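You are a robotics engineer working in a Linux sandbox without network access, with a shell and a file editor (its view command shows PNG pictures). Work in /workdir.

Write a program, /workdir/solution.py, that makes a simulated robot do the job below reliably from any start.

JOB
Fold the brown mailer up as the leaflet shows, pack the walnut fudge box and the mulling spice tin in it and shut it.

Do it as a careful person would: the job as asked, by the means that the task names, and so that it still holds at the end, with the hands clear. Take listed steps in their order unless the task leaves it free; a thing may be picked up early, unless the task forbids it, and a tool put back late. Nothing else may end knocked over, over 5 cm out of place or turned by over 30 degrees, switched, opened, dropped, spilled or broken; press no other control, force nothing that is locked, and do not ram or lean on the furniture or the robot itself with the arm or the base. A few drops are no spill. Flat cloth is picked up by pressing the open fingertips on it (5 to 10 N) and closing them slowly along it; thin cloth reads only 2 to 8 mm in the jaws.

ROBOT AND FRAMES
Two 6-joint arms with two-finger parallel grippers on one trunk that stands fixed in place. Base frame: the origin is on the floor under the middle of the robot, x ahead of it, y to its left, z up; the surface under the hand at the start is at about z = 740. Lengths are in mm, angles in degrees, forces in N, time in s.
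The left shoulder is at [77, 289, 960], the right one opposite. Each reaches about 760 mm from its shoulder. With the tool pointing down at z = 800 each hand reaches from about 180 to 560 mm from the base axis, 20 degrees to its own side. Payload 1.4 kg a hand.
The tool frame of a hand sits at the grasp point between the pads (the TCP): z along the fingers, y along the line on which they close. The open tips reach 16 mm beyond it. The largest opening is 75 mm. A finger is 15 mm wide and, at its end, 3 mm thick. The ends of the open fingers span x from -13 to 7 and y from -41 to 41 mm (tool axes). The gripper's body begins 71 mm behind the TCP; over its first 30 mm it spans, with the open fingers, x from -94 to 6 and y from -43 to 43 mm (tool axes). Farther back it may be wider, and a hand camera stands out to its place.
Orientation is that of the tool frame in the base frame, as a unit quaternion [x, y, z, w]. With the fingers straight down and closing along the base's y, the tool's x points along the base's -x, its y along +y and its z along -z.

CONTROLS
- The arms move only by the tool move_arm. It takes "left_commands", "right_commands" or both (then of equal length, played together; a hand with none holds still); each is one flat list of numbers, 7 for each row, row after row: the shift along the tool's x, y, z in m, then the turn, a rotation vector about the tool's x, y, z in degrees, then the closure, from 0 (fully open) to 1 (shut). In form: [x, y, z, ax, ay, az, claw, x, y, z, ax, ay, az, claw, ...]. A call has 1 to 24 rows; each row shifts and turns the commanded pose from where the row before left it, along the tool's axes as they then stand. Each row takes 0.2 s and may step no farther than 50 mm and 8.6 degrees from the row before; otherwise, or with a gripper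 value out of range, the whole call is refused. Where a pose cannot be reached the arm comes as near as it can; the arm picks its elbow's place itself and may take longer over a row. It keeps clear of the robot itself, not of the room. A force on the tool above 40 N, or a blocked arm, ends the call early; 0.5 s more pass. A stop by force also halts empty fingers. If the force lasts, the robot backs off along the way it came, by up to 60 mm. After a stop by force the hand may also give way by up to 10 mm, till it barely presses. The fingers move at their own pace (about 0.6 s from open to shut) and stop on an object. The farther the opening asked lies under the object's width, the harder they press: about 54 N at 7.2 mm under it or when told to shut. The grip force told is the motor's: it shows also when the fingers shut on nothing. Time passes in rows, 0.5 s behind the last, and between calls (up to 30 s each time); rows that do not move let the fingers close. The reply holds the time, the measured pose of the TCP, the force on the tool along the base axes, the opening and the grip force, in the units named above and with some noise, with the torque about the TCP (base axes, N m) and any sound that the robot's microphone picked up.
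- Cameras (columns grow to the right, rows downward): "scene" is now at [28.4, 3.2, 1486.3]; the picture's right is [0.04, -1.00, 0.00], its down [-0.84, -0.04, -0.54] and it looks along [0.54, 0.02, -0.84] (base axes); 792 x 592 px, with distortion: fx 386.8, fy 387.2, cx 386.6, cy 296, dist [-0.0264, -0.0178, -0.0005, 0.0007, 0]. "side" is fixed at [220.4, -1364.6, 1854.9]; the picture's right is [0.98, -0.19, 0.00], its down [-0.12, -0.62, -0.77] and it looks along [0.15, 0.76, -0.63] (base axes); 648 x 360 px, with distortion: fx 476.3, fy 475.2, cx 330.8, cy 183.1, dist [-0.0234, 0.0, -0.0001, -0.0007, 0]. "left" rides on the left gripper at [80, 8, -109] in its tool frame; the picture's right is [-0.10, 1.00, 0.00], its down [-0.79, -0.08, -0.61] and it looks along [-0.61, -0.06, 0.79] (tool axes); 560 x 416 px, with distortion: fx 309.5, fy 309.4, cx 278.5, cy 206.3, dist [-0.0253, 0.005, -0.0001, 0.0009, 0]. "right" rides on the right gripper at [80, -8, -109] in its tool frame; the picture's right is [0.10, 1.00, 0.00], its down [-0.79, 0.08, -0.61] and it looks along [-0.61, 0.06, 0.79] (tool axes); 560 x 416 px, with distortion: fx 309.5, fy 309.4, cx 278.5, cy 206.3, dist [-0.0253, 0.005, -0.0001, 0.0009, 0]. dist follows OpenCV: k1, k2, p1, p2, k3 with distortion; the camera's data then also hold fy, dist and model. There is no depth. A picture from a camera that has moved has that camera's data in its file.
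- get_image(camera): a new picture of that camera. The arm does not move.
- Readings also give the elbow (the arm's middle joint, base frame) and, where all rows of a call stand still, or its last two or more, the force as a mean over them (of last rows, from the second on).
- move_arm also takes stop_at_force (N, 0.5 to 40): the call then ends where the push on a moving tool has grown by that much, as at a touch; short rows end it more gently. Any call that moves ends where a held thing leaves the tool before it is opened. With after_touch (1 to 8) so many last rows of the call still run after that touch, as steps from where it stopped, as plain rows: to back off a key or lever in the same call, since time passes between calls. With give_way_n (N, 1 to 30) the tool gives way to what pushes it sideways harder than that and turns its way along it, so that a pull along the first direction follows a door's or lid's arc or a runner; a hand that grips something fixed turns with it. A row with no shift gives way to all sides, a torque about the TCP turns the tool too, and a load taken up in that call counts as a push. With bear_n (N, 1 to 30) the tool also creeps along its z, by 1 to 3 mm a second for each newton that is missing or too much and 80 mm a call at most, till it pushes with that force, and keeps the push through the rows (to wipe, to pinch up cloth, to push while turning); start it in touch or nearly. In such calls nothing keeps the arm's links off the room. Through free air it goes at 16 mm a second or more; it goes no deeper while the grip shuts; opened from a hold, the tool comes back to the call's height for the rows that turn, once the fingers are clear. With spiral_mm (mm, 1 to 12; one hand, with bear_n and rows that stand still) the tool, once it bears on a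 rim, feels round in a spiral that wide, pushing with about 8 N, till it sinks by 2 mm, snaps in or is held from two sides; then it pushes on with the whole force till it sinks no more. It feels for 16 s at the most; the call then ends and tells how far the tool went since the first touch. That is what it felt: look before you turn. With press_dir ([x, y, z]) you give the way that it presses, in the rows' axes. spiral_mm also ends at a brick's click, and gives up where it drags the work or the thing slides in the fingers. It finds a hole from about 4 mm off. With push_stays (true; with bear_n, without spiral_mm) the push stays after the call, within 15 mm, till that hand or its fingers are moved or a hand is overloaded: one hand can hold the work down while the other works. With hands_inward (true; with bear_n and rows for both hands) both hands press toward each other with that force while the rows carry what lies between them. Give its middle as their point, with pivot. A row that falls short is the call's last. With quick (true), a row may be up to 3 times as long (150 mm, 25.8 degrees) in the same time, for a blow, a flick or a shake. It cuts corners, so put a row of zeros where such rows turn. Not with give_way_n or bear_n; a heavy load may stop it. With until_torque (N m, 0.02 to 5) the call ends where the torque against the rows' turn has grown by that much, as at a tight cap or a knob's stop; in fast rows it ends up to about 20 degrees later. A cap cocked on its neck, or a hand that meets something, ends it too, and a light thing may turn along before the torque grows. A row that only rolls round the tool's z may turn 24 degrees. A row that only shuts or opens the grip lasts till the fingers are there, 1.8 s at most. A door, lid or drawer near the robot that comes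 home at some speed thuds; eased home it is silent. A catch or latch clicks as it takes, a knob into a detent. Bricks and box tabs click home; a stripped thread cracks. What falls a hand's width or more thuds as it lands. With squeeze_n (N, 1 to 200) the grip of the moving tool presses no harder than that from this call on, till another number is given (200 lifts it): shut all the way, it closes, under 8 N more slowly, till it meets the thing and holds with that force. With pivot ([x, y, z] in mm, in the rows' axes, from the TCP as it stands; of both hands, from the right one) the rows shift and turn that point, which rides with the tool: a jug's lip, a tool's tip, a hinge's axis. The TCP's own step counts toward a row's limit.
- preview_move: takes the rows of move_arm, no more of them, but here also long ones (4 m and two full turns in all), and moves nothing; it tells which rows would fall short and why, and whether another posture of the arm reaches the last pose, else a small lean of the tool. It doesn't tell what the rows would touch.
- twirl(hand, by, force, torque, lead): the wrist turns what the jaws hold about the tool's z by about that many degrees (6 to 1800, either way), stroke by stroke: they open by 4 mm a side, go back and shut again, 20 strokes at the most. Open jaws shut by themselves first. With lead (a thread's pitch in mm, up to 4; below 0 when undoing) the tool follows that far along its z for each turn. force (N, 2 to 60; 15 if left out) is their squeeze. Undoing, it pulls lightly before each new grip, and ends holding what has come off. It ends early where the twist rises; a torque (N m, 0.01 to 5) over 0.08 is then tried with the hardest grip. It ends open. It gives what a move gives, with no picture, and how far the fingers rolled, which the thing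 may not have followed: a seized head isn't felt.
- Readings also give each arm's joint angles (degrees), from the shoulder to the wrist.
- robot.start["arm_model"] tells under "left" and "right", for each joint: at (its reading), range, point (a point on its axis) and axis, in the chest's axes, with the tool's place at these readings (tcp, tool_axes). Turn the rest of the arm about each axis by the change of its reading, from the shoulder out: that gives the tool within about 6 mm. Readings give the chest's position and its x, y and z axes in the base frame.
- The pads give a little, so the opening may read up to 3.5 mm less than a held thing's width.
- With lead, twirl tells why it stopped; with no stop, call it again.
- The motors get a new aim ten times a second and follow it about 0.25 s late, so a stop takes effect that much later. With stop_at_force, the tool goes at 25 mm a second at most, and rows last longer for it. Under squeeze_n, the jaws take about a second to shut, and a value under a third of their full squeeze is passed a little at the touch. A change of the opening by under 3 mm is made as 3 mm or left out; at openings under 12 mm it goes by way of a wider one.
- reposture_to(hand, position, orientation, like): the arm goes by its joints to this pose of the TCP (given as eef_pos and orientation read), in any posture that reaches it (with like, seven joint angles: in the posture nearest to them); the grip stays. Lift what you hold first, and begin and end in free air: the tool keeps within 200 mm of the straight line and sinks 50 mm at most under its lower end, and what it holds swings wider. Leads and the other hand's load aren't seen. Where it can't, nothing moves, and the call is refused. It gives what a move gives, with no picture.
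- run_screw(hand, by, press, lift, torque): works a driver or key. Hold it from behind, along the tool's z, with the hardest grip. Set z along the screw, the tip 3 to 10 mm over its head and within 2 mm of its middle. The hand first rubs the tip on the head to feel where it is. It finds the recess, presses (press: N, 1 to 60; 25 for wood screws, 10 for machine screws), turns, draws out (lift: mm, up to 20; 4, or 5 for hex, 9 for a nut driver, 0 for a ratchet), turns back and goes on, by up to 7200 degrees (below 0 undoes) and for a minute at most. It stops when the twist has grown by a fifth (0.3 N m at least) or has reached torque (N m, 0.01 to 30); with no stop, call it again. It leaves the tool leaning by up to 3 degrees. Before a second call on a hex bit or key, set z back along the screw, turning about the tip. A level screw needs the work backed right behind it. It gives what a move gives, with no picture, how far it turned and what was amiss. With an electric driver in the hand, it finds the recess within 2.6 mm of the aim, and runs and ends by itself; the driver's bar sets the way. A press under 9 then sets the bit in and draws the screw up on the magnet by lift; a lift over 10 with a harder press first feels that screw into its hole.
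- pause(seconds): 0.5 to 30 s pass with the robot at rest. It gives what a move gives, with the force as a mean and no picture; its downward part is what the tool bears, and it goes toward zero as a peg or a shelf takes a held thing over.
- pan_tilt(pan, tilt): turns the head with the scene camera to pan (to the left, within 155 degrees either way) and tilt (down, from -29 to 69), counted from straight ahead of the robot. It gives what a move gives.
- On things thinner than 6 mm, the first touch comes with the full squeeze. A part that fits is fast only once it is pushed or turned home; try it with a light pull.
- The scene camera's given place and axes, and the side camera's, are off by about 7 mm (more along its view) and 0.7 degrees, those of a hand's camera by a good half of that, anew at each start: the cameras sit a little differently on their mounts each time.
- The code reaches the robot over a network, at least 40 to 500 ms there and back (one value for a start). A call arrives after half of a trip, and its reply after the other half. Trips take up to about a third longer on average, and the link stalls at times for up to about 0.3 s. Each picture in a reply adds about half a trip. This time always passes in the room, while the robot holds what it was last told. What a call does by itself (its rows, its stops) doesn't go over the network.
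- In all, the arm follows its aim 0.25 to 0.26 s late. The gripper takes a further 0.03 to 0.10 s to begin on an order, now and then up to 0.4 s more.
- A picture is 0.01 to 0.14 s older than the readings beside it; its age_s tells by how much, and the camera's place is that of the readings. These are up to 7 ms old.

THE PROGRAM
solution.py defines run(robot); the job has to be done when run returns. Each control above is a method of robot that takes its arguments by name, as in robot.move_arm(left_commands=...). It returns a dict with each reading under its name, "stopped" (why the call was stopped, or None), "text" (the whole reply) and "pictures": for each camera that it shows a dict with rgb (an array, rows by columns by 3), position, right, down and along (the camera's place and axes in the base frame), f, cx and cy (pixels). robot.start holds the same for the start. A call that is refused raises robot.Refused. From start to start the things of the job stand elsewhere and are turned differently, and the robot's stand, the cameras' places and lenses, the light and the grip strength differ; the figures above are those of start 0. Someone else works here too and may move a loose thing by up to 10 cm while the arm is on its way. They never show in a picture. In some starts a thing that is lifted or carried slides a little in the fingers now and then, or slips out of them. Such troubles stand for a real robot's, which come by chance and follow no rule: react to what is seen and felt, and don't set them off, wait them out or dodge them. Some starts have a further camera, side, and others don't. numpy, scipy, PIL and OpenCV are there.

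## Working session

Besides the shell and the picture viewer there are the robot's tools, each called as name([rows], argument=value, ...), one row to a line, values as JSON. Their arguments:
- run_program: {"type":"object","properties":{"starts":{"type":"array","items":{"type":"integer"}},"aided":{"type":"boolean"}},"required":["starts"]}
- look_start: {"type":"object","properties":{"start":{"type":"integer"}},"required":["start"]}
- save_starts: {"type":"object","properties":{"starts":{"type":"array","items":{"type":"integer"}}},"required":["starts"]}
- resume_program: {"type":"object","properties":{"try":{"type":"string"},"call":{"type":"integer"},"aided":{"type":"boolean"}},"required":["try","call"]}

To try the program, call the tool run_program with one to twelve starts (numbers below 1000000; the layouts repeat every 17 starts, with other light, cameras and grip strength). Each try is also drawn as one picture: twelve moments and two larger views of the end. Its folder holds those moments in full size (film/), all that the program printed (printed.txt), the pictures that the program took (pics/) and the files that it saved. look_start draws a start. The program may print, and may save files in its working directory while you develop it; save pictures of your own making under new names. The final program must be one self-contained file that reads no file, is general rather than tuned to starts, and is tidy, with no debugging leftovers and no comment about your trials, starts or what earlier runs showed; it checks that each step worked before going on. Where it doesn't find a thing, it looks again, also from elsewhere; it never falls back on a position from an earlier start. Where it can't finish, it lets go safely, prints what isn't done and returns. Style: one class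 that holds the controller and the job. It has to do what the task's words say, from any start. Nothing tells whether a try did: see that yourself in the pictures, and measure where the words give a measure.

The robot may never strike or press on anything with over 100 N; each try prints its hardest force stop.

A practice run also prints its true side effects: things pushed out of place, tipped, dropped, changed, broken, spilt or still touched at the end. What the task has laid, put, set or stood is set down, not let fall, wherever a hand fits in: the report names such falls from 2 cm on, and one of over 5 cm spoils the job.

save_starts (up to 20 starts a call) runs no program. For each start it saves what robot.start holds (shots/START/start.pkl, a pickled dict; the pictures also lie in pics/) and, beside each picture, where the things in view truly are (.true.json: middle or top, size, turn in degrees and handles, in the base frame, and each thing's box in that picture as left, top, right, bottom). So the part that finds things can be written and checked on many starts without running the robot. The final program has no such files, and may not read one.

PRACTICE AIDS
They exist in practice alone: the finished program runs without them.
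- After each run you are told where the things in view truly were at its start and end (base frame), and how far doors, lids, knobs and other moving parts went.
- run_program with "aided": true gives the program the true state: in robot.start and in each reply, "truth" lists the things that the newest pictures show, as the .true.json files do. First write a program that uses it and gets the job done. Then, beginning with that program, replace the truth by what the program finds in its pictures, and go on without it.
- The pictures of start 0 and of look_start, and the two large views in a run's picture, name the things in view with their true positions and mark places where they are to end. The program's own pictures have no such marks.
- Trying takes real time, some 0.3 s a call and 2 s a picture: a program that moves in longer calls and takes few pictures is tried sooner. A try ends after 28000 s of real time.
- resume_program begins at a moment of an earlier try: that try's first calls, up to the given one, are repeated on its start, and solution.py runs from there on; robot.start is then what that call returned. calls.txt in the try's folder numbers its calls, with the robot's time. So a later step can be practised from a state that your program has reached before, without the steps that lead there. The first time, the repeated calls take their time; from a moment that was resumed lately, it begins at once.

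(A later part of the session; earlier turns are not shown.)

```bash
cd /workdir; ls; wc -l src/*.py
```

```text
dev
pics
runs
shots
solution.py
src
src_060
src_061
src_064
start0
tmp
  234 src/0_head.py
  234 src/1_arm.py
  243 src/2_see.py
  102 src/3_cal.py
  116 src/4_things.py
  141 src/5_fold.py
  200 src/6_sides.py
  193 src/7_lid.py
   66 src/8_job.py
 1529 total
```

```bash
cd /workdir; cat src/0_head.py src/1_arm.py
```

```text
"""Fold a one-piece mailer with two arms, pack two things in it and shut it.

Lengths are in mm and angles in degrees. The mailer's frame has its origin on the table under
the middle of its floor, with u toward the lid, v to the left and z up.
"""
import re
from collections import namedtuple
from contextlib import suppress
from functools import partial
from itertools import product

import cv2
import numpy as np
from scipy.ndimage import gaussian_filter, grey_closing, map_coordinates, maximum_filter
from scipy.optimize import least_squares
from scipy.spatial.transform import Rotation

LEFT, RIGHT = 1, -1
NAME = {LEFT: 'left', RIGHT: 'right'}
TABLE = 740.0
CARD = 3.0
TRIES = 5

# The arms: the joints that move, their stiffness (N m/rad), flex (deg/N m) and play (deg).
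JOINTS = [0, 1, 3, 4, 5, 6]
STIFFNESS = np.array([350, 420, 300, 18, 17, 15.])
FLEX = np.array([0, .02, .08, .2, .1, .06])
PLAY = np.array([0, 0, 0, .14, .1, .1])
STRAIGHT = 24.0  # the elbow's angle is kept above this, well short of a stretched arm
OPEN = 75.0
TIP = np.array([0, 0, 16.])
# A finger's cross sections in the tool's frame: z, least x, greatest x, thickness.
FINGER = np.array([(-50, -90, 6, 28), (-35, -50, 6, 18), (-20, -35, 6, 10), (0, -15, 6, 5), (16, -2, 5.5, 2.5)])
# The hand's outermost points in the tool's frame: open fingertips, body and camera.
HULL = np.array([(x, y * side, z) for x, y, z in ((0, 41, 16), (6, 52, -66), (-94, 52, -52), (91, 19, -98))
                 for side in (1, -1)], float)
# What is calibrated for each arm, with its spread: joint zeros, the base's shift and tilt,
# the camera's shift and turn on its mount, and a common scale.
SPREAD = np.array([4] * 6 + [15] * 3 + [.3] * 2 + [4, 4, 6] + [.5] * 3 + [.003])
TYPICAL = np.array([0] * 9 + [-.1, -.8] + [0] * 6 + [.005])

# The panels of the left half as they lie flat: parent, a point of the crease, its axis, corners.
PANELS = {
    'floor': (None, None, None, [(-59, 98), (59, 98)]),
    'front': ('floor', (-59, 0), (0, 1), [(-121.5, 95), (-59, 95)]),
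    'back': ('floor', (59, 0), (0, -1), [(59, 95), (121.5, 95)]),
    'lid': ('back', (122, 0), (0, -1), [(122, 87), (236, 87)]),
    'tuck': ('lid', (236, 0), (0, -1), [(236, 82), (277, 82), (287, 77), (291.5, 67)]),
    'front ear': ('front', (0, 95), (1, 0), [(-118, 95), (-118, 124), (-103.5, 148.3), (-62, 148.3), (-62, 95)]),
    'back ear': ('back', (0, 95), (1, 0), [(62, 95), (62, 148.3), (103.5, 148.3), (118, 124), (118, 95)]),
    'outer': ('floor', (0, 98.2), (1, 0), [(-59.5, 98), (-59.5, 161), (59.5, 161), (59.5, 98)]),
    'top': ('outer', (0, 161.3), (1, 0), [(-56, 161.3), (-56, 168.6), (56, 168.6), (56, 161.3)]),
    'inner': ('top', (0, 168.6), (1, 0), [(-56, 168.6), (-54.5, 227), (54.5, 227), (56, 168.6)]),
    'wing': ('lid', (0, 87), (1, 0), [(124, 87), (127, 98), (133, 108.5), (143, 120), (156, 131), (172, 140),
                                      (212, 140), (228, 87)]),
}
WHOLE = ('floor', 'front', 'back', 'lid', 'tuck')
# How a side's outer wall, top and inner wall may lie when it is not locked.
SPRUNG = (52, 50, 50), (20, 55, 45), (45, 10, 10), (0, 0, 0)

# The things to pack, each with the hand that is nearer to it: its size, the map in which it stands
# out from the table, the height at which its outline shows there, and the inset of a frame printed on it.
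Thing = namedtuple('Thing', 'name length width height look level frame')
THINGS = {LEFT: Thing('walnut fudge box', 110, 52, 20, 'pale', 20, 4.5),
          RIGHT: Thing('mulling spice tin', 85, 50, 18, 'red', 12, None)}

# A waypoint of a hand: its true pose, the jaws' opening, and the force that it is to bear.
Key = namedtuple('Key', 'pose width force', defaults=(None, (0, 0, 0)))


class Stuck(Exception):
    """A step that cannot be done or did not work."""


def unit(v):
    return np.asarray(v, float) / np.linalg.norm(v)


def turn(vector):
    """The rotation matrix of a rotation vector given in degrees."""
    return cv2.Rodrigues(np.radians(np.asarray(vector, float)))[0]


def turn_of(matrix):
    """The rotation vector, in degrees, of a rotation matrix."""
    if np.trace(matrix) < 2.99:
        return np.degrees(cv2.Rodrigues(np.ascontiguousarray(matrix))[0].ravel())
    return np.degrees((matrix - matrix.T)[[2, 0, 1], [1, 2, 0]] / 2)


def rx(angle):
    return turn([angle, 0, 0])


def ry(angle):
    return turn([0, angle, 0])


def rz(angle):
    return turn([0, 0, angle])


def pose(point, axes=np.eye(3)):
    matrix = np.eye(4)
    matrix[:3, :3], matrix[:3, 3] = axes, point
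    return matrix


def inverse(matrix):
    return pose(-matrix[:3, :3].T @ matrix[:3, 3], matrix[:3, :3].T)


def place(matrix, points):
    return np.asarray(points, float) @ matrix[:3, :3].T + matrix[:3, 3]


def twist(six):
    """The pose of a shift and a rotation vector."""
    return pose(six[:3], turn(six[3:]))


def twist_of(matrix):
    return np.r_[matrix[:3, 3], turn_of(matrix[:3, :3])]


def nearest_rotation(matrix):
    u, _, vt = np.linalg.svd(matrix)
    return u @ vt


def wrench(force, lever=(0, 0, 0)):
    """A force (N) with its moment (N mm) about the middle of the fingertips."""
    return np.asarray(force, float) if len(force) == 6 else np.r_[force, np.cross(lever, force)]


def on_table(x, y, yaw=0.):
    return pose([x, y, TABLE], rz(yaw))


def grid(*axes):
    return np.stack(np.meshgrid(*axes, indexing='ij'), -1).reshape(-1, len(axes))


def raised(matrix, height):
    return pose([0, 0, height]) @ matrix


def panel_frames(folds):
    """For each (panel, side) the pose that takes its flat corners to where the folds put them."""
    frames = {('floor', 0): np.eye(4)}
    for name, (parent, point, axis, _) in list(PANELS.items())[1:]:
        for side in (0,) if name in WHOLE else (LEFT, RIGHT):
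            crease = np.array([point[0], point[1] * side, CARD / 2])
            spin = turn(np.array([axis[0] * side, axis[1], 0]) * folds.get((name, side), 0))
            frames[name, side] = frames[parent, 0 if parent in WHOLE else side] @ pose(crease - spin @ crease, spin)
    return frames


def panel_corners(name, side):
    corners = np.array(PANELS[name][3], float)
    return corners * [1, side] if side else np.vstack([corners, corners[::-1] * [1, -1]])


def panels_met(eye, points, folds):
    """For each ray from the eye through a point, the number of the first panel that it meets, or -1."""
    first, nearest = np.full(len(points), -1), np.full(len(points), np.inf)
    for number, (key, frame) in enumerate(panel_frames(folds).items()):
        start, ends = place(inverse(frame), eye), place(inverse(frame), points)
        for face in 0, CARD:
            reach = (face - start[2]) / (ends[:, 2] - start[2] + 1e-9)
            met = (reach < nearest) & (eye[2] + reach * (points[:, 2] - eye[2]) > 1)
            met &= within(panel_corners(*key), start + reach[:, None] * (ends - start))
            first[met], nearest[met] = number, reach[met]
    return first


def on_panels(folds, numbers, points):
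    """Where the folds put points of the flat blank, each on the panel of its number."""
    frames = np.array(list(panel_frames(folds).values()))[numbers]
    return np.einsum('nij,nj->ni', frames[:, :3, :3], points) + frames[:, :3, 3]


def silhouette(eye, folds, spacing):
    """The mailer's outline from an eye: its points' panels, their places on the flat blank, and the way outward."""
    numbers, flat, ways = [], [], []
    for number, (key, frame) in enumerate(panel_frames(folds).items()):
        corners = panel_corners(*key)
        for a, b in zip(corners, np.roll(corners, -1, 0)):
            length = np.linalg.norm(b - a)
            for along in np.linspace(3, length - 3, int(length / spacing) + 1) if length >= 9 else []:
                for face, sign in product((0, CARD), (1, -1)):
                    numbers.append(number)
                    flat.append([*a + (b - a) * along / length, face])
                    ways.append(sign * frame[:3, :2] @ (b - a))
    numbers, flat = np.array(numbers), np.array(flat)
    points = on_panels(folds, numbers, flat)
    outward = np.cross(ways, points - eye)
    outward /= np.linalg.norm(outward, axis=1)[:, None]
    inside, beside, beyond = (panels_met(eye, points + outward * step, folds) >= 0 for step in (-.2, .2, 7))
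    keep = inside & ~beside & ~beyond & (points[:, 2] > 1)
    return numbers[keep], flat[keep], outward[keep]


def finger_surface(width):
    """Points on both fingers, in the tool's frame."""
    z = np.arange(-40., 16.5)
    low, high, thick = (np.interp(z, FINGER[:, 0], FINGER[:, k]) for k in (1, 2, 3))
    return np.vstack([np.c_[low + share * (high - low), side * (width / 2 + out * thick), z]
                      for share in (0, .5, 1) for out in (0, 1) for side in (1, -1)])


def within(corners, points):
    """Which points lie inside a convex polygon."""
    edges, offsets = np.roll(corners, -1, 0) - corners, points[:, None, :2] - corners
    sides = edges[:, 0] * offsets[..., 1] - edges[:, 1] * offsets[..., 0]
    return (sides >= 0).all(1) | (sides <= 0).all(1)


def apart(a, b):
    """How far two poses on the table differ, at 150 mm from their middles."""
    offset = twist_of(inverse(a) @ b)
    return np.linalg.norm(offset[:2]) + 150 * abs(np.radians(offset[5]))


def side_folds(side, outer, top, inner):
    return {('outer', side): outer, ('top', side): top, ('inner', side): inner}


DOWN = np.diag([-1., 1, -1])


class MailerJob:
    """The controller of the two arms and the job that they do."""

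    def __init__(self, robot):
        self.robot = robot
        self.reply = robot.start
        self.model, self.mount, self.error, self.miss = {}, {}, {}, dict.fromkeys(NAME, np.inf)
        self.command, self.key, self.joints, self.trim = {}, {}, {}, {}
        chest = np.array([0, 0, robot.start['chest position'][2]])
        for hand, name in NAME.items():
            arm = robot.start['arm_model'][name]
            self.model[hand] = dict(
                at=np.array(arm['at'], float)[JOINTS], range=np.array(arm['range'], float)[JOINTS],
                point=np.array(arm['point'], float)[JOINTS] + chest,
                axis=[unit(arm['axis'][j]) for j in JOINTS],
                tool=pose(arm['tcp'] + chest, nearest_rotation(np.array(arm['tool_axes']).T)))
            self.mount[hand] = inverse(self.reading(hand)) @ self.given_pose(robot.start['pictures'][name])
            self.error[hand] = TYPICAL.copy()
            self.rebase(hand)
        self.scene_fix = np.eye(4)
        self.box = self.bench = self.home = on_table(370, 0)
        self.folds = dict.fromkeys(panel_frames({}), 0.)
        self.things, self.held, self.doubted, self.stowed = {}, {}, set(), set()
        self.heard, self.slipped = '', False

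    # ---------------------------------------------------------------- kinematics

    def chain(self, hand, q):
        """The tool's pose as the motors would read it, with the joints' places and axes."""
        arm, matrix, points, axes = self.model[hand], np.eye(4), [], []
        for point, axis, angle in zip(arm['point'], arm['axis'], q - arm['at']):
            points.append(place(matrix, point))
            axes.append(matrix[:3, :3] @ axis)
            spin = turn(axis * angle)
            matrix = matrix @ pose(point - spin @ point, spin)
        return matrix @ arm['tool'], np.array(points), np.array(axes)

    def torques(self, hand, q, force):
        """The joints' torques (N m) from the arm's weight and from a force on the fingertips."""
        tool, points, axes = self.chain(hand, q)
        middles = [*(points[1:4] + points[2:5]) / 2, points[5], place(tool, [-35, 0, -95])]
        weights = -9.81 * np.array([0, 1.2, 1., .45, .35, .75])
        beyond = np.cumsum(weights[::-1])[::-1]
        moments = np.cumsum((np.vstack([points[0], middles]) * weights[:, None])[::-1], 0)[::-1]
        levers = moments - points * beyond[:, None]
        weight = axes[:, 0] * levers[:, 1] - axes[:, 1] * levers[:, 0]
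        load = wrench(force)
        return weight / 1000, (np.cross(axes, place(tool, TIP) - points) @ load[:3] + axes @ load[3:]) / 1000

    def sag(self, hand, q, force=(0, 0, 0)):
        """How far the links lie from the motors' angles under their load."""
        torque = sum(self.torques(hand, q, force))
        return FLEX * torque + PLAY * np.tanh(torque / .05)

    def base(self, hand, error):
        shoulder = self.model[hand]['point'][1] * [0, 0, 1]
        return pose(shoulder + error[6:9], turn([*error[9:11], 0])) @ pose(-shoulder)

    def true_pose(self, hand, q, force=(0, 0, 0)):
        error = self.error[hand]
        return self.base(hand, error) @ self.chain(hand, q + error[:6] + self.sag(hand, q, force))[0]

    def solve(self, hand, goal, q):
        """The joint angles near q at which the motors read the goal, and how far they miss it."""
        weight, limits = np.array([1, 1, 1, 3.5, 3.5, 3.5]), self.model[hand]['range']
        for _ in range(60):
            tool, points, axes = self.chain(hand, q)
            miss = np.r_[goal[:3, 3] - tool[:3, 3], turn_of(goal[:3, :3] @ tool[:3, :3].T)] * weight
            if np.linalg.norm(miss) < .03:
                break
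            jacobian = np.vstack([np.radians(np.cross(axes, tool[:3, 3] - points)).T, axes.T]) * weight[:, None]
            step = np.linalg.solve(jacobian.T @ jacobian + .008 * np.eye(6), jacobian.T @ miss)
            q = np.clip(q + step * min(1, 20 / np.abs(step).max()), limits[:, 0] - 12, limits[:, 1] + 12)
        return q, np.linalg.norm(miss)

    def motors_for(self, hand, goal, q=None, force=(0, 0, 0)):
        """The motor angles that truly bring the tool to the goal, and their least room to a limit."""
        error, limits = self.error[hand], self.model[hand]['range']
        q = np.array([20, 30, 90, 50, 90, 0.]) if q is None else q
        links, miss = self.solve(hand, inverse(self.base(hand, error)) @ goal, q + error[:6])
        q = links - error[:6]
        q = q - self.sag(hand, q, force)
        room = min((q - limits[:, 0]).min(), (limits[:, 1] - q).min(), q[2] - STRAIGHT)
        return q, room if miss < .5 else -99

    def reaches(self, hand, goals, room):
        return all(self.motors_for(hand, goal)[1] > room for goal in goals)

    def reading(self, hand):
        name = NAME[hand]
        return pose(self.reply[name + '_eef_pos'], Rotation.from_quat(self.reply[name + '_orientation']).as_matrix())

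    def motors(self, hand):
        return self.solve(hand, self.reading(hand), np.array(self.reply[NAME[hand] + '_joint angles'])[JOINTS])[0]

    def where(self, hand):
        """Where the tool truly is."""
        return self.true_pose(hand, self.motors(hand), self.key[hand].force)

    def felt(self, hand):
        return np.array(self.reply[NAME[hand] + '_ft_force'])

    def opening(self, hand):
        return self.reply[NAME[hand] + '_width']

    # ---------------------------------------------------------------- motion

    def rebase(self, hand):
        """Go on from where the hand has got to."""
        self.command[hand], self.joints[hand], self.trim[hand] = self.reading(hand), self.motors(hand), np.zeros(6)
        width = self.key[hand].width if hand in self.key else self.opening(hand)
        self.key[hand] = Key(self.true_pose(hand, self.joints[hand]), width)

    def play(self, rows, **options):
        """Send each hand through its rows, each a waypoint with the motor angles that reach it.

        Card that slips from between the jaws does not end the move, but is noted in self.slipped."""
        count, done, self.slipped = max(map(len, rows.values())), 0, False
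        while done < count:
            commands = {}
            for hand, path in rows.items():
                numbers = []
                for key, q in (path + path[-1:] * count)[done:min(done + 24, count)]:
                    give = np.degrees(self.torques(hand, q, key.force)[1] / STIFFNESS)
                    limits = self.model[hand]['range']
                    aim = self.chain(hand, np.clip(q - give + self.trim[hand], limits[:, 0] + .3, limits[:, 1] - .3))[0]
                    step = twist_of(inverse(self.command[hand]) @ aim)
                    step /= max(1, np.linalg.norm(step[:3]) / 49, np.linalg.norm(step[3:]) / 8.4)
                    numbers += [*step[:3] / 1000, *step[3:], np.clip(1 - key.width / OPEN, 0, 1)]
                    self.command[hand], self.key[hand], self.joints[hand] = self.command[hand] @ twist(step), key, q
                commands[NAME[hand] + '_commands'] = [float(number) for number in numbers]
            try:
                self.reply = self.robot.move_arm(**commands, **options)
            except self.robot.Refused as refusal:
                self.reply = {**self.reply, 'stopped': str(refusal), 'text': ''}
            text = self.reply['text']
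            self.heard += ''.join(re.findall(r'heard: (.*)', text))
            if 'left the tool' in text:
                self.slipped, done = True, done + int(re.search(r'in row (\d+)', text)[1])
                count = max(count, done + 3)
                rows = {hand: rows.get(hand, [(self.key[hand], self.joints[hand])]) for hand in NAME}
                self.command = {hand: self.reading(hand) for hand in NAME}
            elif self.reply['stopped'] or 'out of reach' in text:
                for hand in NAME if self.reply['stopped'] else rows:
                    self.rebase(hand)
                raise Stuck(f"a move was cut short ({self.reply['stopped'] or 'out of reach'})")
            else:
                done += 24

    def rows(self, hand, keys, step, by_joints):
        """Cut the way through the waypoints into rows of about the given length."""
        path, last, q = [], self.key[hand], self.joints[hand]
        for key in keys if isinstance(keys, list) else [keys]:
            key = key if isinstance(key, Key) else Key(key)
            key = key._replace(width=last.width if key.width is None else key.width, force=wrench(key.force))
            start, (end, room) = q, self.motors_for(hand, key.pose, q, key.force)
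            if room < 0 and by_joints:
                end, room = self.motors_for(hand, key.pose, None, key.force)
            if room < 0:
                raise Stuck(f'the {NAME[hand]} hand cannot reach {np.round(key.pose[:3, 3])} {np.round(end)}')
            ends = place(last.pose, TIP), place(key.pose, TIP)
            lowest = min(place(at, HULL)[:, 2].min() for at in (last.pose, key.pose)) - 8
            spin = turn_of(last.pose[:3, :3].T @ key.pose[:3, :3])
            needs = [np.linalg.norm(ends[1] - ends[0]) / step, np.linalg.norm(spin) / min(6, step * .7),
                     np.abs(end - start).max() / 5 * by_joints, np.linalg.norm((key.force - wrench(last.force))[:3]) / 8, 1]
            for share in np.linspace(0, 1, int(np.ceil(max(needs) - 1e-6)) + 1)[1:]:
                force = (1 - share) * wrench(last.force) + share * key.force
                if by_joints:
                    q = start + share * (end - start)
                    while place(self.true_pose(hand, q), HULL)[:, 2].min() < lowest:
                        q[1] -= .5
                    goal = self.true_pose(hand, q)
                else:
                    axes = last.pose[:3, :3] @ turn(spin * share)
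                    goal = pose(ends[0] + share * (ends[1] - ends[0]) - axes @ TIP, axes)
                q, room = self.motors_for(hand, goal, q, force)
                if room < 0:
                    raise Stuck(f'the {NAME[hand]} hand cannot reach {np.round(goal[:3, 3])} {np.round(q)}')
                path.append((Key(goal, last.width + share * (key.width - last.width), force), q))
            last = key
        return path

    def move(self, ways, step=8, by_joints=False, **options):
        """Move the hands through their waypoints, in straight lines unless by_joints is set."""
        self.play({hand: self.rows(hand, keys, step, by_joints) for hand, keys in ways.items()}, **options)

    def travel(self, ways):
        """Move the hands through free air, and name their last poses outright, since rows add up to an error."""
        for hand in ways:
            self.trim[hand] = np.zeros(6)
        self.move(ways, 35, by_joints=True)
        for hand in ways:
            aim, like = self.command[hand], self.reply[NAME[hand] + '_joint angles']
            self.dbg_drift(hand)
            with suppress(self.robot.Refused):
                self.reply = self.robot.reposture_to(hand=NAME[hand], position=aim[:3, 3].tolist(), like=list(like),
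                                                     orientation=Rotation.from_matrix(aim[:3, :3]).as_quat().tolist())
            self.dbg_drift(hand, True)

    def hold(self, hands, rows=2, width=None, **options):
        """Stand still for some rows, with the jaws going to the given opening."""
        keys = {hand: self.key[hand] if width is None else self.key[hand]._replace(width=width) for hand in hands}
        self.play({hand: [(key, self.joints[hand])] * rows for hand, key in keys.items()}, **options)

    def settle(self, hands):
        """Make up for what the joints trail their command by."""
        for hand in hands:
            self.trim[hand] = np.clip(self.trim[hand] + self.joints[hand] - self.motors(hand), -3, 3)
        self.hold(hands, 1)

    def park(self, hands=(LEFT, RIGHT), width=None):
        goals = {hand: pose([280, 430 * hand, 960], DOWN) for hand in hands}
        ways = {hand: Key(goal, width) for hand, goal in goals.items() if not np.allclose(goal, self.key[hand].pose, atol=.05)}
        if ways:
            self.travel(ways)

    def spot(self, side, point, axes=DOWN, tip=TIP):
        """The tool's pose with its tip at a point of the mailer, given for the left side."""
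        mirror = np.diag([1., side, 1])
        axes = mirror @ axes @ mirror
        return self.box @ pose(mirror @ point - axes @ (mirror @ tip), axes)

    def against(self, side, panel, folds, point, axes, away, gap=0., force=0., width=0.):
        """The waypoint at which the fingers, drawn from a point in the direction away, just touch a panel's outside.

        The panel, the folds, the point and the directions are given for the left side."""
        key = (panel, 0 if panel in WHOLE else LEFT)
        frame = panel_frames({(name, 0 if name in WHOLE else LEFT): angle for name, angle in folds.items()})[key]
        surface = place(inverse(frame) @ pose(point - axes @ TIP, axes), finger_surface(width))
        way, shift = frame[:3, :3].T @ unit(away), 60.
        while shift > -60:
            moved = surface + way * shift
            if (moved[within(panel_corners(*key), moved), 2] > 0).any():
                break
            shift -= .25 if shift < 20 else 1
        goal = self.spot(side, point + unit(away) * (shift + gap), axes)
        return Key(goal, width, self.box[:3, :3] @ (unit(away) * [1, side, 1]) * force)
```

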